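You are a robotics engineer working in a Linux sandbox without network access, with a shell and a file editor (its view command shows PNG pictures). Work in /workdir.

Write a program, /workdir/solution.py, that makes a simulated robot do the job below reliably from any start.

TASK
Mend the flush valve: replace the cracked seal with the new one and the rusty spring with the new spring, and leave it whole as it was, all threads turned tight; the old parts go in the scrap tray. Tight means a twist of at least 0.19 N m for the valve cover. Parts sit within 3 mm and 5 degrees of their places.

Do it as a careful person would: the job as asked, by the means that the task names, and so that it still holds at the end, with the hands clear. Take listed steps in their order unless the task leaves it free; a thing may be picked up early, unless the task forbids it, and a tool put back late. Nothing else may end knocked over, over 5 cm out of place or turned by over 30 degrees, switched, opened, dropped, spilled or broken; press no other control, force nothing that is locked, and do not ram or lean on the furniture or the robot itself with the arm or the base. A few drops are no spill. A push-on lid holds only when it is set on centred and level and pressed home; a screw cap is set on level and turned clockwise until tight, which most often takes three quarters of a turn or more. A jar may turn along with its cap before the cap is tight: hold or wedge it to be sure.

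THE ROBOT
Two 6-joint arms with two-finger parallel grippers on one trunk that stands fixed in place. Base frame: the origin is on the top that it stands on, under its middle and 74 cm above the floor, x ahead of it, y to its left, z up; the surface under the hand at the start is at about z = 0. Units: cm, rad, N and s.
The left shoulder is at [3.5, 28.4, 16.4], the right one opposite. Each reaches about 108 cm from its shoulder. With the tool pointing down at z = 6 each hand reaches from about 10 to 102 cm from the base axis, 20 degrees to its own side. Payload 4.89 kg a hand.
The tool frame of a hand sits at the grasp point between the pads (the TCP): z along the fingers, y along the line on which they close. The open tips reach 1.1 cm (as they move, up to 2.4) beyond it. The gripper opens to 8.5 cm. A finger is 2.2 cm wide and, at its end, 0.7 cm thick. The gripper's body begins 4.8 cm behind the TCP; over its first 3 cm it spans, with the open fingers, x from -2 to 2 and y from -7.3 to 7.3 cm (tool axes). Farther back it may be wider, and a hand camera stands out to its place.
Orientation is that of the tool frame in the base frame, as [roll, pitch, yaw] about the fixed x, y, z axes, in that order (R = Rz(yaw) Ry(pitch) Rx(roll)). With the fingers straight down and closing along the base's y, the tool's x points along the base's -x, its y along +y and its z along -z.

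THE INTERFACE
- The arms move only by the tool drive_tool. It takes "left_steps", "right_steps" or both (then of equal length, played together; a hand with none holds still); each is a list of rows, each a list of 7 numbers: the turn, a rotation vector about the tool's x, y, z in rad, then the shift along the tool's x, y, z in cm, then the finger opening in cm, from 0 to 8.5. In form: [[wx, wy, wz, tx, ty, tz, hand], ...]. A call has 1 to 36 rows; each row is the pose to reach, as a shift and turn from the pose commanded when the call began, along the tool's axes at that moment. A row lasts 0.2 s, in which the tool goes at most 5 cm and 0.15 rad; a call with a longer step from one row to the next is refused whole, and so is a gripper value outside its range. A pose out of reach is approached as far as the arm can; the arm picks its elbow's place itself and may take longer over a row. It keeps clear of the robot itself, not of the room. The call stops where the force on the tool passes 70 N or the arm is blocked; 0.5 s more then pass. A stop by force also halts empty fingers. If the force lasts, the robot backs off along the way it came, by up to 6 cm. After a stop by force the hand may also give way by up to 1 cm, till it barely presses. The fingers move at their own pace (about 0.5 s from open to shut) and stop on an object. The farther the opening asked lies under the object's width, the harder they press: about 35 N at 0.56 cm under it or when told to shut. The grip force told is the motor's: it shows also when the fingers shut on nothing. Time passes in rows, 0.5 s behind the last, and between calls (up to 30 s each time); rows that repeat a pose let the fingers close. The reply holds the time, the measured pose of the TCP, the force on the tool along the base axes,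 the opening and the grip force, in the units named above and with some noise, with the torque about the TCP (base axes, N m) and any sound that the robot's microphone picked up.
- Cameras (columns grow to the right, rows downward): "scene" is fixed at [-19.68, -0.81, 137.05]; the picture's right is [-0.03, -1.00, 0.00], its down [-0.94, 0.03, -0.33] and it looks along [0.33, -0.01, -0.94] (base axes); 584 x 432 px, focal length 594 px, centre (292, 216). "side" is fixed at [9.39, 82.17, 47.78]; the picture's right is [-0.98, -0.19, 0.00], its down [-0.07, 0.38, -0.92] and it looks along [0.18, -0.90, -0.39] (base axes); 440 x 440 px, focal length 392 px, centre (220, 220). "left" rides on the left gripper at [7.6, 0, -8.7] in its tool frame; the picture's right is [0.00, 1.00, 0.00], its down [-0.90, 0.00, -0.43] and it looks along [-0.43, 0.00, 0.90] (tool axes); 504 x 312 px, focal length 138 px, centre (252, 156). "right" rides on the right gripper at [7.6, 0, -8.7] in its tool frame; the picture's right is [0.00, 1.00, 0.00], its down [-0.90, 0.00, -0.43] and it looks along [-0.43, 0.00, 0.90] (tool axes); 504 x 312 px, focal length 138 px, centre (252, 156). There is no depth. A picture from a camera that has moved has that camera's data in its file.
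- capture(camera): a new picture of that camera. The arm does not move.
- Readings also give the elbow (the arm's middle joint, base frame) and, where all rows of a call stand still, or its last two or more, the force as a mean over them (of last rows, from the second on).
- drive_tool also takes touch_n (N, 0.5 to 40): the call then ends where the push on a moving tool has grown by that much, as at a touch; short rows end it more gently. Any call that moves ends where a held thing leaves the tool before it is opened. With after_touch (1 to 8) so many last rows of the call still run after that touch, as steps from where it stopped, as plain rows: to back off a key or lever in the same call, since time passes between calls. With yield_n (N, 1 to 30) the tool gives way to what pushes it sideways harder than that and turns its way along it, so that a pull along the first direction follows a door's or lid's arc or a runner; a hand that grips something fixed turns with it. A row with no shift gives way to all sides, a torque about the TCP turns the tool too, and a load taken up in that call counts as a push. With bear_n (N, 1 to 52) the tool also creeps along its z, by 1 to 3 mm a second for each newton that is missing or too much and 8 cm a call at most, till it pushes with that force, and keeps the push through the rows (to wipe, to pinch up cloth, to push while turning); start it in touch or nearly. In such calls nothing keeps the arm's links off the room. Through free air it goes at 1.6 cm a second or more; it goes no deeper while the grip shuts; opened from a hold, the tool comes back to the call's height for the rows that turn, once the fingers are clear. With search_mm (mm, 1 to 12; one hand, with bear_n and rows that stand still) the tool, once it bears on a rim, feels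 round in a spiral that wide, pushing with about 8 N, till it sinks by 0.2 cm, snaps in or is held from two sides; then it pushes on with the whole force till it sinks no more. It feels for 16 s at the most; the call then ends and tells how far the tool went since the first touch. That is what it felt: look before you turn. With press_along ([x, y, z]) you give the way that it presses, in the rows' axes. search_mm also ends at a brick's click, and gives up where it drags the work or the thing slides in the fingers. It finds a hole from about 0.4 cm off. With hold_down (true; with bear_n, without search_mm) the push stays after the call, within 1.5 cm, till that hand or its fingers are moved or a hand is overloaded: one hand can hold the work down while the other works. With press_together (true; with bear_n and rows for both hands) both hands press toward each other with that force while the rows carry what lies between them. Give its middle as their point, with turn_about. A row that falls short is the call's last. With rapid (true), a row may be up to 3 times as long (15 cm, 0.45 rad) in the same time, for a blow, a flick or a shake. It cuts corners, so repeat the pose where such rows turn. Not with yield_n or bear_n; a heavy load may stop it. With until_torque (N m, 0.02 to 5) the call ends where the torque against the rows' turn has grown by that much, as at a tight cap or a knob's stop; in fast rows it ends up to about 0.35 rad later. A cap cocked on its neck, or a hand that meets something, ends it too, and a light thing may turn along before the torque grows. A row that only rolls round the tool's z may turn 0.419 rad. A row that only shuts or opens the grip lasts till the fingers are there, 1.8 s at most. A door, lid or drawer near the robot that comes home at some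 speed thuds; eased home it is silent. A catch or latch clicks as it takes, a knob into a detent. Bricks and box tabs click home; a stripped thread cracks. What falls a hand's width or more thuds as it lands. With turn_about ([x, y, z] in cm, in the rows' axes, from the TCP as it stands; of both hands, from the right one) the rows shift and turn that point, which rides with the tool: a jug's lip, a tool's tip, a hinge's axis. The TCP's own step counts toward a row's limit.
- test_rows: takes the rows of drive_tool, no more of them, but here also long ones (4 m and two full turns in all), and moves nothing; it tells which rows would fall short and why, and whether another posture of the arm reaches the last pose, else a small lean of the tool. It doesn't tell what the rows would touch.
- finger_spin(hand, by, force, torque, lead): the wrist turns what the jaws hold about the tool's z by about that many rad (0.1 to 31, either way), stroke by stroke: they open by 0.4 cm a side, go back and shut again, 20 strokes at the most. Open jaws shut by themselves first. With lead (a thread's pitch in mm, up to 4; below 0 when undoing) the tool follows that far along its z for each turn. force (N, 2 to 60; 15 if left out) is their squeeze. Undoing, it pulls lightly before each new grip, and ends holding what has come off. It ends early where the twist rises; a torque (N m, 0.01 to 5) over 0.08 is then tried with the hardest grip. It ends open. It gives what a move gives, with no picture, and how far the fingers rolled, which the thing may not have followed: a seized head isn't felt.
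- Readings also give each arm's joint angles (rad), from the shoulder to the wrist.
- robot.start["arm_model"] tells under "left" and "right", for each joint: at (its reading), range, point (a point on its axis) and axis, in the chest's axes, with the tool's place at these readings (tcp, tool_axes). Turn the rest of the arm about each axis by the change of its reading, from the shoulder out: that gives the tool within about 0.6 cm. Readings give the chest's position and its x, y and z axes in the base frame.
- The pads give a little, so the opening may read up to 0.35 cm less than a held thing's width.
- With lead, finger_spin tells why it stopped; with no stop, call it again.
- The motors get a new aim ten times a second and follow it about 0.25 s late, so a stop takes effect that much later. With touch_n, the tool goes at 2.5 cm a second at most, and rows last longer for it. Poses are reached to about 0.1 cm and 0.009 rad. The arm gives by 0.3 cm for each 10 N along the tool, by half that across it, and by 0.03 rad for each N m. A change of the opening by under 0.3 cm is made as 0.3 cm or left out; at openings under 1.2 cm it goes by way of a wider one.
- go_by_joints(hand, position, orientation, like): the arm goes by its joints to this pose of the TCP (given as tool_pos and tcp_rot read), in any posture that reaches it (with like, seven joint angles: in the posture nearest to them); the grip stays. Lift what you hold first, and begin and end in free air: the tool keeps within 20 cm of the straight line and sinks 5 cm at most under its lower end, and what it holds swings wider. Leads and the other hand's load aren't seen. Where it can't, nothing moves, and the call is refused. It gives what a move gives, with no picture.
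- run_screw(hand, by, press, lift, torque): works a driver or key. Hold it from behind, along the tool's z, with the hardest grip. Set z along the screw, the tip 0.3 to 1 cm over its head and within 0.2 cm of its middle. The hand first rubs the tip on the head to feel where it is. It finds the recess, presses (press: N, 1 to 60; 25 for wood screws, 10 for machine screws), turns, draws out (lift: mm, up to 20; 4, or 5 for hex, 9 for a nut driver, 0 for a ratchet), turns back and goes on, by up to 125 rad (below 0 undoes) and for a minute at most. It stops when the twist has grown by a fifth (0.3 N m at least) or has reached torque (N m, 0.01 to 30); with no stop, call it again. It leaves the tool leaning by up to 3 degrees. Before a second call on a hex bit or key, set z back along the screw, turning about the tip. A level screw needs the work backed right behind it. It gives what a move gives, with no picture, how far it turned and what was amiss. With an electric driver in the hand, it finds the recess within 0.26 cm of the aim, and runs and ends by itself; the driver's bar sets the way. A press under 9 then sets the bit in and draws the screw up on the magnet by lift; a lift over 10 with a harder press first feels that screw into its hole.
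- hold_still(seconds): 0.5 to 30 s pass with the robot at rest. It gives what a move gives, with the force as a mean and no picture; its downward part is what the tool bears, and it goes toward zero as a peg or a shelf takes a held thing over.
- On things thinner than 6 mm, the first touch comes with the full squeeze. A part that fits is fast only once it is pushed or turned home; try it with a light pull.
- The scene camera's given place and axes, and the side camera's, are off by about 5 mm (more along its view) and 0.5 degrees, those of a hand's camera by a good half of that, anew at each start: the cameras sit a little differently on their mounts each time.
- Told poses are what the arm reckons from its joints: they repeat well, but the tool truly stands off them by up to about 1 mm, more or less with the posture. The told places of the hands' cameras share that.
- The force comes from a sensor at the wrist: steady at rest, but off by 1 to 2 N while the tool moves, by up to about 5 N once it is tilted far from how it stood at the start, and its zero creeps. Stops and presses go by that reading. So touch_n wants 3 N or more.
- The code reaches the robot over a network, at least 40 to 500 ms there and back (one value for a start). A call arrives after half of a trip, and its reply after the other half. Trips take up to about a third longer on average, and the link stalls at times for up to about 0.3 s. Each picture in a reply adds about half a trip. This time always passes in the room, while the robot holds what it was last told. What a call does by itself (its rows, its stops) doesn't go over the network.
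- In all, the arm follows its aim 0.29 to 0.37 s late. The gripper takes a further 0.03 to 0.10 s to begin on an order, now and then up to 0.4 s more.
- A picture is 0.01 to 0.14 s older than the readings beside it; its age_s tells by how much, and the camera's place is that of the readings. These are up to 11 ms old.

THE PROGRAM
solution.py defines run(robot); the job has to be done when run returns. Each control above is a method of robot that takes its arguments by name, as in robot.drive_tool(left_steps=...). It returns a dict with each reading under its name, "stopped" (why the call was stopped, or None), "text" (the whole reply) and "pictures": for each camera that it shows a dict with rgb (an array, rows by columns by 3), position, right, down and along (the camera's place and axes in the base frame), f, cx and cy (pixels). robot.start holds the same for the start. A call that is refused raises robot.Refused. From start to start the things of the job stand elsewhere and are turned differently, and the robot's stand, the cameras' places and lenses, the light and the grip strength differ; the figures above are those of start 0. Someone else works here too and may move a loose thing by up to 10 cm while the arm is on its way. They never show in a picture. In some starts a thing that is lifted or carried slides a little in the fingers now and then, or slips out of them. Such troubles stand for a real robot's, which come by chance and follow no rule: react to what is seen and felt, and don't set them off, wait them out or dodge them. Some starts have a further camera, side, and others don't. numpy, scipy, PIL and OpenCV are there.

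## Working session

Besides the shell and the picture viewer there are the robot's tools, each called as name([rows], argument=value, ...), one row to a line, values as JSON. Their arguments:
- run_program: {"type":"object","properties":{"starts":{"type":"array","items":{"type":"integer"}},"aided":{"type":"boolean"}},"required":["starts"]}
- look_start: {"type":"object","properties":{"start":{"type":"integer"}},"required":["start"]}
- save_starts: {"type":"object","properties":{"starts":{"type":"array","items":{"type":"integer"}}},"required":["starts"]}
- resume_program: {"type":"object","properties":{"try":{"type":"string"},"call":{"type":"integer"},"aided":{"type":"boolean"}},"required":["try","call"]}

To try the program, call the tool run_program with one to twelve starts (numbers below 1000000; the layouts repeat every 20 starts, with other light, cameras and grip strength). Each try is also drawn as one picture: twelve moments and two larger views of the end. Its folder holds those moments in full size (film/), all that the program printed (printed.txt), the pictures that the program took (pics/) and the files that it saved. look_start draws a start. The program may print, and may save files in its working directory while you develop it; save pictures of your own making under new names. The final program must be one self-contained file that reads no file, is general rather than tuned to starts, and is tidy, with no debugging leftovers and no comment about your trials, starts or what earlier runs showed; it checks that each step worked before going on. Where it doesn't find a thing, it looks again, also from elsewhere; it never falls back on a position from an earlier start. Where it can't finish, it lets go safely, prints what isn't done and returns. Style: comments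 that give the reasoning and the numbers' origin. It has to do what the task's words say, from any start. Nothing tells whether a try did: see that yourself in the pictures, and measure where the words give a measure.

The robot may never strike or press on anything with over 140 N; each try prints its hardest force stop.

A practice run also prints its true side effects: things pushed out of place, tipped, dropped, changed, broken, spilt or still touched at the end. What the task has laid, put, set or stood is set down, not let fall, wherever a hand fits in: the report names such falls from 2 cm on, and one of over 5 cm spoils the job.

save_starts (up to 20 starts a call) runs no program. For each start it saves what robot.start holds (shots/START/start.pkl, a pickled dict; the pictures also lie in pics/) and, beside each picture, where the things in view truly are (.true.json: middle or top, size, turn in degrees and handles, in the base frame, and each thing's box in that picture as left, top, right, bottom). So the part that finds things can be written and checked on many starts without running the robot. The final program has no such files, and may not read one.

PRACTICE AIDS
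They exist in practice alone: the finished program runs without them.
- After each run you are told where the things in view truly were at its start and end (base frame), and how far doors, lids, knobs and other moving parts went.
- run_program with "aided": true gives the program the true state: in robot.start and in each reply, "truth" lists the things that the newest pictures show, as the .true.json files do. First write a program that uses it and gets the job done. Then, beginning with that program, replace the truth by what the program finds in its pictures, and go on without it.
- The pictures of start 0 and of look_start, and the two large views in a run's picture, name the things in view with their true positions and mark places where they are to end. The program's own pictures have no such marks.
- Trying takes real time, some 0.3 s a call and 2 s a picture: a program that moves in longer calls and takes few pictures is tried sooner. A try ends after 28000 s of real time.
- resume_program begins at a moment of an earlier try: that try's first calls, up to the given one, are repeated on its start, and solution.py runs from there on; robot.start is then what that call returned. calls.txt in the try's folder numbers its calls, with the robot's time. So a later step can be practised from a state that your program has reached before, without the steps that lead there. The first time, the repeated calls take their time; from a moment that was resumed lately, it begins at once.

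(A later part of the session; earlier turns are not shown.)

```bash
cd /workdir && ls && wc -l src/*.py solution.py && cat src/a_head.py src/b_vision.py
```

```text
dev
pics
runs
shots
solution.py
src
start0
   156 src/a_head.py
   272 src/b_vision.py
   299 src/c_arm.py
   785 src/d_job.py
  1555 solution.py
  3067 total
"""Mend the flush valve: strip it, scrap the old seal and spring, and build it up with the new ones.

The valve is a stack on one upright stem. From below, as its leaflet draws it: seal, piston,
strainer, spring, spring retainer, a screwed cover and a pushed-on button. The stem is longer than
the fingers, so the rings are held with the hand leaning, which also puts the hand's camera right
over their bore. Cover and button are held from straight above, to be turned and pressed.

Units are cm, rad, N and s, in the base frame. A pose is (x, y, z, bearing, lean) of the TCP: the
bearing is the side that the hand's camera is on, the lean tips the fingers toward that side.
"""
from contextlib import suppress

import cv2
import numpy as np
from scipy.optimize import least_squares
from scipy.spatial.transform import Rotation

UP = np.array([0.0, 0.0, 1.0])
RISE = np.array([0.0, 0.0, 1.0, 0.0, 0.0])
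ROLL = np.array([0.0, 0.0, 0.0, 1.0, 0.0])

# Measures of the things themselves; where they stand is always found in the pictures.
PLATE = (12.0, 9.0, 0.8)            # the valve's blue foot: length, width, height
BOLTS = np.array([[a * 4.8, b * 3.3, 1.05] for a in (-1, 1) for b in (-1, 1)])  # heads, from its middle
STEM_TOP = 17.5
OVER_STEM = STEM_TOP + 1.6          # clear of it, even for a part that has slid down in the fingers
PITCH = 0.2                         # of the cover's thread
THREAD = 0.6                        # its length: three turns
TRAY = (14.0, 11.0, 3.0)
TRAY_FLOOR = 0.4
LEAFLET = (42.0, 15.0, 26.5)        # an A3 card that slopes at 60 degrees: width, depth, height

# The task asks for 0.19 N m. The thread's friction and the sensor's noise are each about 0.05 N m.
TIGHT = 0.19 + 0.05 + 0.05

# From the robot's description.
BENCH = np.array([30.0, 0.0, 0.0])  # the middle of what both arms reach: searches spread from here
EYE = np.array([7.6, 0.0, -8.7])    # the hand's camera, in the tool's frame
WIDE = 8.5                          # full opening
PAD = 1.1                           # half a finger's width
MAX_ROWS = 36
FAST, TURN_STEP, ROLL_STEP = 4.5, 0.14, 0.41    # a row's step, each just inside its limit
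BRISK = 0.5                         # the step that touch_n allows (2.5 cm/s)
GENTLE = 0.12                       # a stop comes 0.3 s late: 0.2 cm or about 6 N more at this step
LEAN = np.radians(38)               # puts the camera plumb over the fingertips: atan(8.3 / 10.6)
TIP_FROM, TIP_TO = np.radians([55, -35])    # a quarter turn in which wrist and camera both clear the bench
BEARINGS = np.radians(np.arange(0, 360, 15))
TIME_LIMIT = 2400                   # robot's seconds; about four times what the job needs


class Setback(Exception):
    """A step didn't work, and may be tried again."""


class Slipped(Setback):
    """The part that was held has left the fingers."""


class Missed(Setback):
    """The part isn't where it was thought to be."""


class Lost(Missed):
    """A search of the whole bench hasn't found the part."""


class NoWay(Setback):
    """This arm has no clear way to where it is needed."""


class GiveUp(Exception):
    """The job can't be finished."""


# ---------------------------------------------------------------------------------- geometry

def heading(angle):
    """The level unit vector(s) at that angle from the base's x."""
    return np.stack([np.cos(angle), np.sin(angle), np.zeros_like(angle, dtype=float)], -1)


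def wrap(angle):
    return (angle + np.pi) % (2 * np.pi) - np.pi


def at_height(point, z):
    return np.array([point[0], point[1], z], float)


def apart(a, b):
    """The level distance between points."""
    return np.linalg.norm(np.asarray(a)[..., :2] - np.asarray(b)[..., :2], axis=-1)


def turned(points, yaw):
    return Rotation.from_euler("z", yaw).apply(points)


def tool_axes(pose):
    """The tool's axes, as columns, for one pose or many."""
    pose = np.asarray(pose, float)
    side, lean = heading(pose[..., 3]), pose[..., 4, None]
    x = np.cos(lean) * side + np.sin(lean) * UP
    z = np.sin(lean) * side - np.cos(lean) * UP
    return np.stack([x, np.cross(z, x), z], -1)


def pose_for(point, held_at, bearing, lean):
    """The pose that brings held_at (tool's frame) to the point."""
    pose = np.array([0, 0, 0, bearing, lean], float)
    pose[:3] = point - tool_axes(pose) @ held_at
    return pose


def between(start, end, step, turn_step):
    """Evenly spaced poses after start, up to and with end."""
    change = end - start
    count = int(np.ceil(max(np.linalg.norm(change[:3]) / step, np.linalg.norm(change[3:]) / turn_step, 1)))
    return [start + change * k / count for k in range(1, count + 1)]


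def tip_reach(gap):
    """How far the fingertips stand beyond the TCP: they swing on 5.7 cm links, 2.4 shut, 1.1 open."""
    return 2.4 - 5.7 + np.sqrt(5.7 ** 2 - (gap / 2 - 0.55) ** 2)


def plane(middle, reach, step):
    """A square, level grid of points round the middle; the first index runs along x."""
    line = np.arange(-round(reach / step), round(reach / step) + 1) * step
    x, y = np.meshgrid(line, line, indexing="ij")
    return np.stack([x, y, np.zeros_like(x)], -1) + middle


class Solid:
    """An upright box with rounded corners; with no length and width it is a cylinder."""

    def __init__(self, middle, top, radius=0.0, size=(0.0, 0.0), yaw=0.0, bottom=0.0):
        self.middle, self.half = at_height(middle, 0), np.array(size[:2]) / 2
        self.top, self.bottom, self.radius, self.yaw = top, bottom, radius, yaw

    def level_distance(self, points):
        sides = heading(np.array([self.yaw, self.yaw + np.pi / 2]))
        out = np.abs((points - self.middle) @ sides.T) - self.half
        return np.linalg.norm(np.maximum(out, 0), axis=-1) + np.minimum(out.max(-1), 0) - self.radius

    def distance(self, points):
        level = self.level_distance(points)
        plumb = np.maximum(points[..., 2] - self.top, self.bottom - points[..., 2])
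        return np.hypot(np.maximum(level, 0), np.maximum(plumb, 0)) + np.minimum(np.maximum(level, plumb), 0)

    def outline(self):
        rays = heading((np.arange(16) + 0.5) * np.pi / 8)
        ring = self.middle + turned(np.sign(rays) * [*self.half, 0] + self.radius * rays, self.yaw)
        return np.vstack([ring + self.bottom * UP, ring + self.top * UP])


# ------------------------------------------------------------------------------------ seeing
# A tone is (log red/green, log blue/green, log green), less that of the bench's green mat in the
# same picture, which takes out brightness and colour cast. Each test lies about midway between
# the tone noted beside it and the tones of the other things.

def mat(tone):
    return np.hypot(tone[..., 0], tone[..., 1]) < 0.11


def grey(tone):             # (0.22, 0.14), at any brightness
    return (np.hypot(tone[..., 0] - 0.22, tone[..., 1] - 0.14) < 0.2) & ~mat(tone)


def white(tone):            # strainer and leaflet: (0.2, 0.13, 0.45)
    return grey(tone) & (tone[..., 2] > 0.12)


def red(tone):              # new seal: (1.15, 0.05, -0.7)
    return (tone[..., 0] > 0.6) & (tone[..., 1] > -0.12)


def orange(tone):           # tray: (0.8, -0.3, -0.1)
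    return (tone[..., 0] > 0.5) & (tone[..., 1] < -0.02) & (tone[..., 1] > -tone[..., 0])


def brass(tone):            # piston: (0.43, -0.9, -0.5)
    return (tone[..., 0] > 0.15) & (tone[..., 1] < -0.3) & (tone[..., 1] < -tone[..., 0])


def rust(tone):             # old spring: (0.5, -0.07, -0.9)
    return (tone[..., 0] > 0.28) & (tone[..., 0] < 0.8) & (np.abs(tone[..., 1]) < 0.3) & (tone[..., 2] < -0.3)


def blue(tone):             # retainer: (-0.34, 0.7, -0.4)
    return (tone[..., 1] - tone[..., 0] > 0.65) & (tone[..., 2] < 0.1)


def navy(tone):             # the valve's plate: (0, 0.42, -0.4)
    return (tone[..., 1] - tone[..., 0] > 0.15) & (tone[..., 1] > 0.2) & (tone[..., 2] < -0.08)


def disc_kernel(radius):
    size = 2 * int(round(radius)) + 1
    return cv2.getStructuringElement(cv2.MORPH_ELLIPSE, (size, size))


def corrected(axes, eye, mount):
    """A camera's axes and place, given how it is turned (3) and shifted (3) on its mount."""
    return Rotation.from_rotvec(mount[:3]).as_matrix() @ axes, eye + mount[3:6] @ axes


class View:
    """One picture, read by asking what it shows at points of the room."""

    def __init__(self, picture, mount=np.zeros(6)):
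        self.told = np.array([picture["right"], picture["down"], picture["along"]]), np.array(picture["position"])
        self.axes, self.eye = corrected(*self.told, mount)
        self.focal, self.centre = picture["f"], np.array([picture["cx"], picture["cy"]]) - 0.5
        # The 8 keeps the grain of dark pixels from swamping their hue.
        r, g, b = cv2.split(np.log(cv2.GaussianBlur(np.float32(picture["rgb"]), (0, 0), 0.6) + 8))
        self.tone = cv2.merge([r - g, b - g, g])
        self.covered = np.zeros(g.shape, np.uint8)
        bench = self.tones(plane(BENCH, 45, 1.0)).reshape(-1, 3)
        green = bench[(bench[:, 0] < -0.04) & (bench[:, 1] < -0.04) & (bench[:, 0] + bench[:, 1] < -0.22)]
        if len(green) < 50:
            raise Setback("a picture doesn't show the bench")
        self.tone -= np.median(green, axis=0)

    def project(self, points):
        """Pixels of the points; what is behind the camera lands far outside the picture."""
        local = (points - self.eye) @ self.axes.T
        return np.clip(local[..., :2] / np.maximum(local[..., 2:], 1e-3) * self.focal + self.centre, -2e4, 2e4)

    def sample(self, image, points, outside=0.0):
        """The image's values at a table (rows by columns by 3) of points."""
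        return cv2.remap(image, np.float32(self.project(points)), None, cv2.INTER_LINEAR, borderValue=outside)

    def tones(self, points):
        return self.sample(self.tone, points)

    def shade(self, mask, outline):
        """Mark in the mask what a convex body hides, with 2 px for the picture's blur."""
        outline = outline[(outline - self.eye) @ self.axes[2] > 1]
        if len(outline) > 2:
            hull = cv2.convexHull(np.int32(np.round(self.project(outline))))
            cv2.fillConvexPoly(mask, hull, 1)
            cv2.polylines(mask, [hull], True, 1, 3)

    def shows(self, points, solids=()):
        """Which points are in the picture, and behind neither the hand nor one of the solids."""
        mask = self.covered.copy()
        for solid in solids:
            self.shade(mask, solid.outline())
        return self.sample(mask, points, outside=1) == 0

    def evidence(self, colour):
        """1 where the colour shows, -1 where the mat does, 0 where something else is in the way."""
        return (np.float32(colour(self.tone)) - mat(self.tone)) * (1 - self.covered)


def find_rectangle(views, colour, size, middle, reach):
    """Middle and yaw of a level rectangle of that colour, at the height of middle, or None."""
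    if not views:
        return None
    step = 0.5 if reach > 25 else 0.25
    grid = plane(middle, reach, step)
    layers = [view.sample(view.evidence(colour), grid) for view in views]
    evidence, seen = np.mean(layers, axis=0), np.float32(np.max(layers, axis=0) > 0.5)
    around = plane(np.zeros(3), np.hypot(*size[:2]) / 2 + 1.5, step)
    best, found = 0.0, None
    for yaw in np.radians(np.arange(0, 180, 5)):
        out = Solid(np.zeros(3), 0, size=size, yaw=yaw).level_distance(around)
        inside, wider = (np.float32(np.clip((edge - out) / step + 0.5, 0, 1)) for edge in (0, 1.5))
        score = cv2.filter2D(evidence, -1, 2 * inside - wider, borderType=cv2.BORDER_CONSTANT)
        # Much of it may be hidden, but a fifth has to show.
        score[cv2.filter2D(seen, -1, inside / inside.sum(), borderType=cv2.BORDER_CONSTANT) < 0.2] = 0
        if score.max() > best:
            best, found = score.max(), (at_height(grid.reshape(-1, 3)[score.argmax()], 0), yaw)
    return found


def find_leaflet(views):
    """Middle of the leaflet and the way its face rises, or None: white on the face, none round it."""
    if not views:
        return None
    width, depth, height = LEAFLET
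    face = [(s, w) for s in (0.07, 0.5, 0.93) for w in (-0.46, -0.23, 0, 0.23, 0.46)]
    rim = [(s, w) for s in (0.1, 0.5, 0.9) for w in (-0.55, 0.55)]
    rim += [(s, w) for s in (-0.07, 1.07) for w in (-0.4, 0, 0.4)]
    up, across = np.array(face + rim).T[:, :, None]
    weights = np.r_[np.ones(len(face)) / len(face), -0.5 * np.ones(len(rim)) / len(rim)]
    images = [cv2.GaussianBlur(view.evidence(white), (0, 0), 3) for view in views]

    def best_of(xs, ys, yaws):
        places = np.stack(np.meshgrid(xs, ys, [0.0]), -1).reshape(-1, 1, 3)
        results = []
        for yaw in yaws:
            shape = (up - 0.5) * depth * heading(yaw) + across * width * heading(yaw + np.pi / 2) + up * height * UP
            score = sum(view.sample(image, places + shape) @ weights for view, image in zip(views, images))
            results.append((score.max(), *places[score.argmax(), 0, :2], yaw))
        return max(results)

    _, x, y, yaw = best_of(np.arange(-36, 85, 3), np.arange(-66, 67, 3), np.radians(np.arange(0, 360, 12)))
    # From above it looks much the same turned round, so the finer search tries both ways.
    near = np.linspace(-1, 1, 21)
    score, x, y, yaw = best_of(x + 10 * near, y + 10 * near, np.r_[yaw + 0.35 * near, yaw + np.pi + 0.35 * near])
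    # Bare mat scores below 0, and each picture with the whole card in it adds about 1.
    return (np.array([x, y, 0]), yaw) if score > 0.5 else None


def find_bolt(view, guess):
    """The pixel of a bolt's head (1 cm across, pale on the dark plate) near the guess, or None."""
    step, reach = 0.05, 1.0
    grid = plane(guess, reach + 1.1, step)
    radius = apart(plane(np.zeros(3), 1.1, step), np.zeros(3))
    head, round_it = radius < 0.5, (radius > 0.75) & (radius < 1.05)
    tones = view.tones(grid)
    light = np.exp(tones[..., 0] + tones[..., 2])
    match = cv2.matchTemplate(light, np.float32(head / head.sum() - round_it / round_it.sum()), cv2.TM_CCORR)
    i, j = np.unravel_index(match.argmax(), match.shape)
    window = np.s_[i:i + len(radius), j:j + len(radius)]
    if match.max() < 0.2 or navy(tones[window])[round_it].mean() < 0.8 or not view.shows(grid[window])[head].all():
        return None
    weight = np.maximum(light[window] - np.median(light[window][round_it]) - 0.3 * match.max(), 0) * (radius < 0.85)
    return view.project(np.tensordot(weight, grid[window], 2) / weight.sum())


def find_circle(view, guess, radii, reach):
    """The middle of level, concentric edges near the guess, and how clear the outer ones are (0 to 1).

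    It wants the same change of tone all the way round. Each change is capped, so that a highlight
    on chrome counts for no more than a plain edge; hue counts double, being steadier than light.
    """
    step = 0.04
    margin = int(np.ceil(max(radii) / step)) + 1
    grid = plane(guess, reach + margin * step, step)
    image = cv2.GaussianBlur(view.tones(grid) * np.float32([2, 2, 1]), (0, 0), 1.2)
    slope = np.array(np.gradient(image, step, axis=(0, 1)))
    slope *= (view.shows(grid) / (np.sqrt((slope ** 2).sum((0, 3))) + 1.0))[..., None]
    size = len(grid) - 2 * margin
    rays = heading(np.arange(48) * np.pi / 24)[:, :2]
    outward = [ray[0] * slope[0] + ray[1] * slope[1] for ray in rays]
    edges = []
    for radius in radii:
        corners = margin + np.round(rays * radius / step).astype(int)
        ring = sum(out[i:i + size, j:j + size] for out, (i, j) in zip(outward, corners))
        edges.append(np.linalg.norm(ring, axis=-1) / len(rays))
    score = sum(edge ** 2 * np.sqrt(radius) for edge, radius in zip(edges, radii))
    i, j = np.unravel_index(score.argmax(), score.shape)
    clear = max(edge[i, j] for edge, radius in zip(edges, radii) if radius > 0.6 * max(radii))
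    return grid[i + margin, j + margin], clear


def find_blobs(view, part, near, reach, solids):
    """Patches on the bench that could be the part, as (doubt, place, outline), likeliest first."""
    step = 0.25 if reach > 25 else 0.125
    grid = plane(at_height(near, 0.75 * part.height), reach, step)
    tones, shown = view.tones(grid), view.shows(grid, solids)
    mask = cv2.morphologyEx(np.uint8(part.colour(tones) & shown), cv2.MORPH_CLOSE, disc_kernel(0.4 / step))
    ground = mat(tones) | navy(tones) | orange(tones)
    blobs = []
    for contour in cv2.findContours(mask, cv2.RETR_EXTERNAL, cv2.CHAIN_APPROX_SIMPLE)[0]:
        hull = cv2.convexHull(contour)
        (j, i), sides, _ = cv2.minAreaRect(hull)
        place = grid[0, 0] + np.array([i, j, 0]) * step
        # Seen at a slant, the part's side adds to its top.
        side = part.height * apart(place, view.eye) / (view.eye[2] - place[2])
        area = (cv2.contourArea(hull) + cv2.arcLength(hull, True) / 2) * step ** 2
        faces = [np.pi * part.width ** 2 / 4] + [part.width * part.height] * part.upset
        misfit = max(np.log(min(faces) / (area + 1e-6)), np.log((area + 1e-6) / (max(faces) + side * part.width)), 0)
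        if misfit > 1.2 or max(sides) * step > 1.3 * np.hypot(part.width, part.height) + side:
            continue
        filled = cv2.fillConvexPoly(np.zeros_like(mask), hull, 1)
        border = cv2.dilate(filled, disc_kernel(1.0 / step)) > cv2.dilate(filled, disc_kernel(0.4 / step))
        # A piece of something larger has no bare ground round it.
        alone = (ground & view.shows(grid))[border].mean()
        if alone > 0.45:
            doubt = misfit + 2 * (1 - alone) + apart(place, near) / (3 * reach)
            blobs.append((doubt, at_height(place, 0), grid[hull[:, 0, 1], hull[:, 0, 0]]))
    return sorted(blobs, key=lambda blob: blob[0])


def find_posture(view, part, middle, outline):
    """From plumb above: how many quarter turns the part is from upright, and its axis' heading if it lies.

    An edge is held as a complex number at twice its direction's angle, so that opposite ones add up.
    """
    step = 0.05
    grid = plane(middle, part.width / 2 + 0.3, step)
    ray = (grid - middle) @ [1, 1j, 0]
    radius, tones = np.abs(ray), view.tones(grid)
    light, shown = tones[..., 2], view.shows(grid) & (radius < part.width / 2 + 0.3)

    def edges_of(image, blur):
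        along_x, along_y = np.gradient(cv2.GaussianBlur(image, (0, 0), blur / step), step, axis=(0, 1))
        return np.atleast_3d((along_x + 1j * along_y) ** 2).sum(-1) * shown

    edges = edges_of(tones * np.float32([2, 2, 1]), 0.06)
    edges /= np.abs(edges) + 1
    circular = (edges * np.exp(-2j * np.angle(ray))).real.sum() / np.abs(edges).sum()
    square = (edges ** 2).sum() / (np.abs(edges) ** 2).sum()
    # Of a standing ring's edges over 0.7 are circular, of a lying one's under 0.5. Its two ends are alike.
    if part.lean and circular > 0.58:
        return 0, None
    # Reflections spoil that test on chrome; there under 0.16 are square when it stands, over 0.32 when it lies.
    if not part.lean and abs(square) < 0.24:
        # Upside down, the cover shows its dark inside, and the button the dark hole that takes the stem.
        if part.height > part.width:
            return 2 * int(np.percentile(light[radius < 0.4 * part.width], 90) < -0.3), None
        return 2 * int(light[radius < 0.25].mean() < light[np.abs(radius - 0.65) < 0.1].mean() - 0.5), None
    if abs(part.width - part.height) < 0.5:
        # A spring's outline is square, but the gleam on it runs along its axis.
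        return 1, np.angle(edges_of(np.exp(light), 0.2).sum()) / 2 + np.pi / 2
    sides = np.angle(square) / 4 + np.array([0, np.pi / 2])
    return 1, sides[np.argmax((part.height - part.width) * np.ptp(outline @ heading(sides).T, axis=0))]


def find_in_tray(view, part, tray, solids):
    """Where in the tray an old part lies, or None. Rust has the tray's hue, so it is sought as a dark spot."""
    step = 0.125
    grid = plane(at_height(tray[0], TRAY_FLOOR + part.height / 2), 11, step)
    tones = view.tones(grid)
    light = cv2.GaussianBlur(tones[..., 0] + tones[..., 2], (0, 0), 0.15 / step)
    # Along every line through it the floor is brighter on one side at least; not so along a wall's shadow.
    shifts = np.int32(np.round(heading(np.arange(8) * np.pi / 8)[:, :2] * (part.width / 2 + 0.5) / step))
    around = np.min([np.maximum(np.roll(light, s, (0, 1)), np.roll(light, -s, (0, 1))) for s in shifts], axis=0)
    darker = around - cv2.dilate(light, disc_kernel(0.2 * part.width / step))
    darker *= view.shows(grid, solids) & (Solid(tray[0], 0, size=TRAY, yaw=tray[1]).level_distance(grid) < -2.0)
    # The seal is darker by 0.4 and the spring by 0.8, a soft shadow by up to 0.2.
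    return at_height(grid.reshape(-1, 3)[darker.argmax()], TRAY_FLOOR) if darker.max() > 0.3 else None
```

```bash
cd /workdir && cat src/c_arm.py
```

```text
# ------------------------------------------------------------------------------ parts and arms

class Part:
    """A round part of the valve. Its place is the middle of whatever side it rests on."""

    def __init__(self, name, width, height, seat, colour, where="stem", bore=0.9, lean=LEAN):
        self.name, self.width, self.height, self.bore = name, width, height, bore
        self.seat = seat            # the height of its underside in the whole valve
        self.colour = colour
        self.lean = lean            # of the hand that takes it off the stem or puts it on
        self.where = where          # "stem", "bench", "hand" or "tray"
        self.place = None
        self.sure = False           # whether it is known to be at that place still
        self.upset = False          # whether it has had a mishap, so that it may be any way up
        self.turns = 0              # quarter turns from upright
        self.lying = None           # the heading of its axis while it is on its side

    @property
    def opening(self):
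        """Of the fingers that go round it: more for a part on its side, whose place is less exact."""
        return self.width + (1.4 if self.lying is None else 2.4)

    @property
    def profile(self):
        """Its length and height as it rests."""
        return (self.width, self.height) if self.lying is None else (self.height, self.width)

    @property
    def radii(self):
        """Of the edges that it shows from above: its bore and its rim, which may be rounded."""
        return np.r_[self.bore / 2 + np.array([-0.08, 0]), self.width / 2 + np.linspace(-0.24, 0.08, 5)]

    def hold(self, lean):
        """Where its place is to be in the tool's frame.

        The pads' lowest corner stays 0.2 cm (twice the arm's error) over what is below, and at most
        a pad's length (3.7 cm) under its top. Its axis halves the pads 0.6 cm up, at a ring's middle.
        """
        ahead = (min(0.6 / max(np.tan(lean), 0.1), 2 * PAD * np.cos(lean)) - 0.6 * np.tan(lean)) / 2
        corner = np.array([-PAD, 0, tip_reach(self.width)])
        return corner + np.array([ahead, 0, -max(0.2, self.profile[1] - 3.7)]) @ tool_axes([0, 0, 0, 0, lean])

    def solid(self):
        across = self.width if self.lying is None else np.hypot(self.width, self.height)
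        return Solid(self.place, self.place[2] + self.profile[1], across / 2 + 0.1)


class Arm:
    """One arm: its moves, the room that it takes up, and its camera."""

    def __init__(self, robot, side):
        self.robot, self.side = robot, side
        self.mirror = np.array([1, 1 if side == "right" else -1, 1])
        self.base = np.add(robot.start["chest position"], robot.start["arm_model"][side]["point"][0])
        # It rests folded up over its shoulder, and gets there by way of a pose like the one it starts in.
        self.resting = [np.r_[self.base + self.mirror * place, np.pi, 0] for place in ([44, 13.4, 28], [18, 13.4, 50])]
        # The other arm as it rests, 84 cm to the side: its shoulder, its upper arm, and all the rest.
        self.other = [Solid(self.base + self.mirror * [x, y, 0], top, 7.0, size, bottom=bottom)
                      for x, y, size, bottom, top in ((0, 77, (0, 14), 9, 24), (-3, 70, (0, 0), 9, 64), (6, 77, (28, 14), 64, 99))]
        self.load = self.hold = None        # the part in the fingers, and its place in the tool's frame
        self.opening = WIDE
        self.wall_behind = True
        self.mount, self.bolts, self.stems = np.zeros(6), [], None
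        self.tips = {}      # where the stem's tip was seen to be, by the leaning hand's bearing
        self.reply = robot.start
        self.axes = self.read_axes()

    def read(self, name):
        return np.array(self.reply[f"{self.side}_{name}"], float)

    def read_axes(self):
        return Rotation.from_euler("xyz", self.read("tcp_rot")).as_matrix()

    @property
    def pose(self):
        x, y, z = self.axes.T
        return np.array([*self.read("tool_pos"), np.arctan2(y[0], -y[1]), np.arctan2(x[2], -z[2])])

    def load_place(self):
        return self.read("tool_pos") + self.read_axes() @ self.hold

    def in_tool(self, point):
        return (point - self.read("tool_pos")) @ self.read_axes()

    # Moving

    def rows_for(self, poses, openings=None):
        poses = np.array(poses)
        turns = Rotation.from_matrix(self.axes.T @ tool_axes(poses)).as_rotvec()
        for before, turn in zip(turns, turns[1:]):
            if np.linalg.norm(turn - before) > np.pi:       # past half a turn the vector must not flip
                turn *= 1 - 2 * np.pi / np.linalg.norm(turn)
        return np.c_[turns, (poses[:, :3] - self.read("tool_pos")) @ self.axes, openings or [self.opening] * len(poses)]

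    def send(self, rows, **options):
        """Play the rows, and tell whether the touch or twist that was asked for ended them."""
        try:
            self.reply = self.robot.drive_tool(**{f"{self.side}_steps": np.array(rows, float).tolist()}, **options)
        except self.robot.Refused as refusal:
            raise NoWay(f"a move was refused: {refusal}") from None
        # Rows count from the commanded axes, which no reading tells. So they are reckoned along, and
        # drawn toward the readings, which scatter round them by 0.009 rad; a stop sets them anew.
        reckoned = self.axes @ Rotation.from_rotvec(rows[-1][:3]).as_matrix()
        off = Rotation.from_matrix(reckoned.T @ self.read_axes()).as_rotvec()
        self.axes = reckoned @ Rotation.from_rotvec(off * (1 if np.linalg.norm(off) > 0.03 else 0.1)).as_matrix()
        if self.load and self.read("finger_gap") < self.load.width - 0.8:
            raise Slipped(f"the {self.load.name} has slipped out of the fingers")
        if any("out of reach" in key for key in self.reply):
            raise NoWay(f"the {self.side} arm fell short of a pose")
        if "blocked" in (self.reply["stopped"] or ""):
            raise NoWay(self.reply["stopped"])
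        if self.reply["stopped"] and not options:
            raise Setback(self.reply["stopped"])
        return bool(self.reply["stopped"])

    def move(self, *poses, step=FAST, opening=None, **options):
        """Go straight from pose to pose. Corners are given twice, since the arm lags and would cut them.

        A new opening is taken after the first pose, where the fingers are clear of what they let go.
        """
        start, path, openings = self.pose, [], []
        start[3] = poses[0][3] - wrap(poses[0][3] - start[3])
        for pose in poses:
            path += path[-1:] + between(start, pose, step, TURN_STEP)
            openings += [self.opening] * (len(path) - len(openings))
            start, self.opening = pose, self.opening if opening is None else opening
        return any(self.send(self.rows_for(path[k:k + MAX_ROWS], openings[k:k + MAX_ROWS]), **options)
                   for k in range(0, len(path), MAX_ROWS))

    def plumb(self, *legs, **options):
        """Go straight up or down, by legs of (rise, step)."""
        path = [self.pose]
        for rise, step in legs:
            path += between(path[-1], path[-1] + rise * RISE, step, TURN_STEP)
        return any(self.send(self.rows_for(path[k:k + MAX_ROWS]), **options) for k in range(1, len(path), MAX_ROWS))

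    def roll(self, angle, rise=0.0, step=ROLL_STEP, **options):
        """Turn the upright hand about its axis, anticlockwise from above for angles over 0."""
        count = max(int(np.ceil(abs(angle) / step)), 1)
        shares = np.arange(1, min(count, MAX_ROWS) + 1) / count
        return self.send([[0, 0, -angle * s, 0, 0, -rise * s, self.opening] for s in shares], **options)

    def set_fingers(self, opening):
        self.opening = opening
        self.send([[0, 0, 0, 0, 0, 0, opening]])

    def settle(self):
        """Wait a row, since the arm is still up to 0.1 cm short of its pose when a long move ends."""
        self.set_fingers(self.opening)

    def grip(self, part, place):
        """Take hold of the part at that place, and check by the opening that it is there."""
        hold = self.in_tool(place) * [1, 0, 1]      # the fingers draw it to their middle
        self.set_fingers(0.0)
        width = float(self.read("finger_gap"))
        # A lying spring may be caught across its corners.
        if not -0.5 < width - part.width < (0.35 if part.lying is None else 1.0):
            self.set_fingers(part.opening)
            raise Missed(f"the fingers shut to {width:.1f} cm, so they haven't got the {part.name}")
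        self.load, self.hold = part, hold
        part.where = "hand"

    def release(self, where, opening=None):
        part, place = self.load, self.load_place()
        part.where, part.place, part.sure, self.load = where, place, True, None
        self.set_fingers(opening or part.opening)

    def reaches(self, poses):
        """Whether the robot finds the way in reach and clear of itself."""
        start, path = self.pose, []
        for pose in poses:
            path += between(start, pose, 30, 0.6)
            start = pose
        try:
            reply = self.robot.test_rows(**{f"{self.side}_steps": self.rows_for(path).tolist()})
        except self.robot.Refused:
            return False
        return "fall short" not in reply["text"]

    # The room that it takes up

    def links(self, poses):
        """Balls round wrist and forearm, their radii, the last joint's angle, and the reach to spare.

        By the arm model: the wrist's middle lies 24.2 cm behind the TCP and 13.4 cm beside the
        arm's plane, the joint before it 10 cm further back; upper arm 42.5 cm, forearm 39.2 cm.
        The left arm is reckoned as the mirror image of the right.
        """
        axes = tool_axes(poses)
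        x, z = axes[..., 0] * self.mirror, axes[..., 2] * self.mirror
        wrist = (poses[:, :3] - self.base) * self.mirror - 24.2 * z
        span = np.hypot(wrist[:, 0], wrist[:, 1])
        ahead = heading(np.arctan2(wrist[:, 1], wrist[:, 0]) - np.arcsin(13.4 / np.maximum(span, 13.4)))
        aside = np.cross(UP, ahead)
        pivot = np.cross(z, aside)
        pivot /= np.linalg.norm(pivot, axis=1, keepdims=True)
        end = wrist - 10 * pivot - 13.4 * aside
        length = np.linalg.norm(end, axis=1)
        slope = np.arctan2(end[:, 2], (end * ahead).sum(1))
        slope += np.arccos(np.clip((42.5 ** 2 + length ** 2 - 39.2 ** 2) / (2 * 42.5 * length), -1, 1))
        elbow = 42.5 * (np.cos(slope)[:, None] * ahead + np.sin(slope)[:, None] * UP)
        balls = [wrist, wrist - 3 * z, wrist - 5 * pivot, wrist - 11 * pivot, end + 7 * aside, end - 2 * aside]
        balls += [end + share * (elbow - end) for share in np.linspace(0.1, 1, 7)]
        twist = np.arctan2((np.cross(x, pivot) * z).sum(1), -(pivot * x).sum(1))
        # To the folded or stretched arm, to the last joint's stop at 3.05 rad (0.1 rad counts as 1 cm), and to
        # where a wall may be: ahead of where the hands start, or behind the arm as it rests.
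        rear = elbow[:, 0] + np.minimum(13.8 * aside[:, 0], 0)
        spare = np.min([span - 15.5, length - 13, 81 - length, 10 * (3.05 - np.abs(twist)),
                        55 - wrist[:, 0], rear + (23.5 if self.wall_behind else 99)], axis=0)
        return np.stack(balls, 1) * self.mirror + self.base, np.full(len(balls), 5.5), twist, spare

    def raised(self, pose, height):
        """The pose brought to that height, or as far toward it as is in easy reach and clear of the other arm."""
        poses = np.linspace(pose, pose + (height - pose[2]) * RISE, 16)
        spare = self.links(poses)[3]
        free = np.logical_and.accumulate(spare >= min(spare[0], 0)) & (spare > 1)
        return poses[max(np.flatnonzero(free & (self.clearance(poses, self.opening, []) > 2.5)), default=0)]

    def hand_balls(self, opening):
        """Balls (x, y, z, radius) that fill fingers, gripper and camera, in the tool's frame."""
        tip, half = tip_reach(opening), opening / 2
        finger = [(x, half + 0.4, tip - back, 0.5) for x in (-0.7, 0.7) for back in (0.45, 1.4)]
        finger += [(0, half + 0.9, tip - 2.8, 1.3), (0, half + 1.3, tip - 4.6, 1.7), (0, half + 1.2, tip - 6.4, 2.0),
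                   (0, half / 2 + 2.6, -8.0, 2.3)]
        body = [(0, 0, -6.8, 2.0), (0, 0, -11, 4.2), (-3.6, 0, -9.5, 2.4), (0, 0, -15, 4.6), (0, 0, -19.5, 4.8),
                (8.2, 0, -10, 2.2), (5.5, 0, -11.5, 1.5)]
        return np.array(finger + [(x, -y, z, r) for x, y, z, r in finger] + body)

    def clearance(self, poses, opening, solids):
        """For each pose, the gap between arm or load and the nearest solid; -99 where the pose can't be had."""
        poses, hand = np.array(poses), self.hand_balls(opening)
        if self.load:
            hand = np.vstack([hand, [*self.hold, self.load.width / 2]])
        links, radii, _, spare = self.links(poses)
        balls = np.concatenate([poses[:, None, :3] + hand[:, :3] @ tool_axes(poses).transpose(0, 2, 1), links], 1)
        radii = np.r_[hand[:, 3], radii]
        gaps = np.min([solid.distance(balls) for solid in solids + self.other], axis=0) - radii
        # Only the fingers may come close to the bench itself.
        aloft = (balls[..., 2] - radii > 0.5) | (np.r_[hand[:, 2], np.full(links.shape[1], -99)] > -6)
        return np.where((spare > 0) & aloft.all(1), gaps.min(1), -99)

    # Its camera

    def view(self, picture):
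        """The picture as a View, with the hand's own outline marked as covered."""
        view = View(picture, self.mount)
        opening = float(self.read("finger_gap"))
        tip, half = tip_reach(opening), opening / 2
        slices = [(PAD, half, half + 0.8, tip), (1.4, half, half + 2.6, tip - 3.6), (2.0, half - 1, half + 3.4, tip - 6),
                  (2.0, 0, 6.5, -8.5)]
        pieces = [[(x, sign * y, z) for wide, *ys, z in pair for x in (-wide, wide) for y in ys]
                  for pair in zip(slices, slices[1:]) for sign in (-1, 1)]
        pieces.append([(x, y, z) for wide, z in ((2.0, -4.8), (4.0, -8.5)) for x in (-wide, wide) for y in (-4, 4)])
        for piece in pieces:
            view.shade(view.covered, self.read("tool_pos") + np.array(piece) @ self.read_axes().T)
        return view

    def look(self):
        self.settle()
        return self.view(self.robot.capture(camera=self.side)["pictures"][self.side])

    def learn(self, view, middle, yaw):
        """Add the bolts that the view shows, and fit the camera's mount and the valve's axis to all so far.

        The axis is fitted once for the upright hand and once for the leaning one, because the arm
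        truly stands off its readings by up to 0.1 cm, according to its posture. Returns the plate's yaw.
        """
        leaning = int(self.pose[4] > LEAN / 2)
        for index, guess in enumerate(middle + turned(BOLTS, yaw)):
            pixel = find_bolt(view, guess)
            if pixel is not None:
                self.bolts.append((view.told, leaning, index, (pixel - view.centre) / view.focal))

        def misfit(x):
            # All in units of their spread: mount 0.005 rad and 0.3 cm, postures 0.05 cm, bolts 0.15 px.
            errors = [x[:3] / 0.005, x[3:6] / 0.3, (x[6:8] - x[8:10]) / 0.05, x[6:8] - middle[:2], x[10:] - yaw]
            corners = turned(BOLTS, x[10])
            for told, posture, k, ray in self.bolts:
                axes, eye = corrected(*told, x)
                local = axes @ (at_height(x[6 + 2 * posture:], 0) + corners[k] - eye)
                errors.append((local[:2] / local[2] - ray) * view.focal / 0.15)
            return np.concatenate(errors)

        fit = least_squares(misfit, np.r_[self.mount, middle[:2], middle[:2], yaw], loss="soft_l1", f_scale=1.5).x
        self.mount, self.stems = fit[:6], (at_height(fit[6:], 0), at_height(fit[8:], 0))
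        return fit[10]

    def tips_at(self, bearing):
        return self.tips.setdefault(int(np.argmin(np.abs(wrap(BEARINGS - bearing)))), [])

    def stem(self, part, z, bearing=None):
        """The point of the valve's axis at that height, for the posture in which the part is held.

        Best is the tip itself, seen from the very pose in which a ring is later seen in the hand:
        then the errors of arm and camera are the same in both, and cancel.
        """
        tips = self.tips_at(self.pose[3] if bearing is None else bearing)
        return at_height(np.median(tips, axis=0) if tips and part.lean else self.stems[int(part.lean > 0)], z)
```

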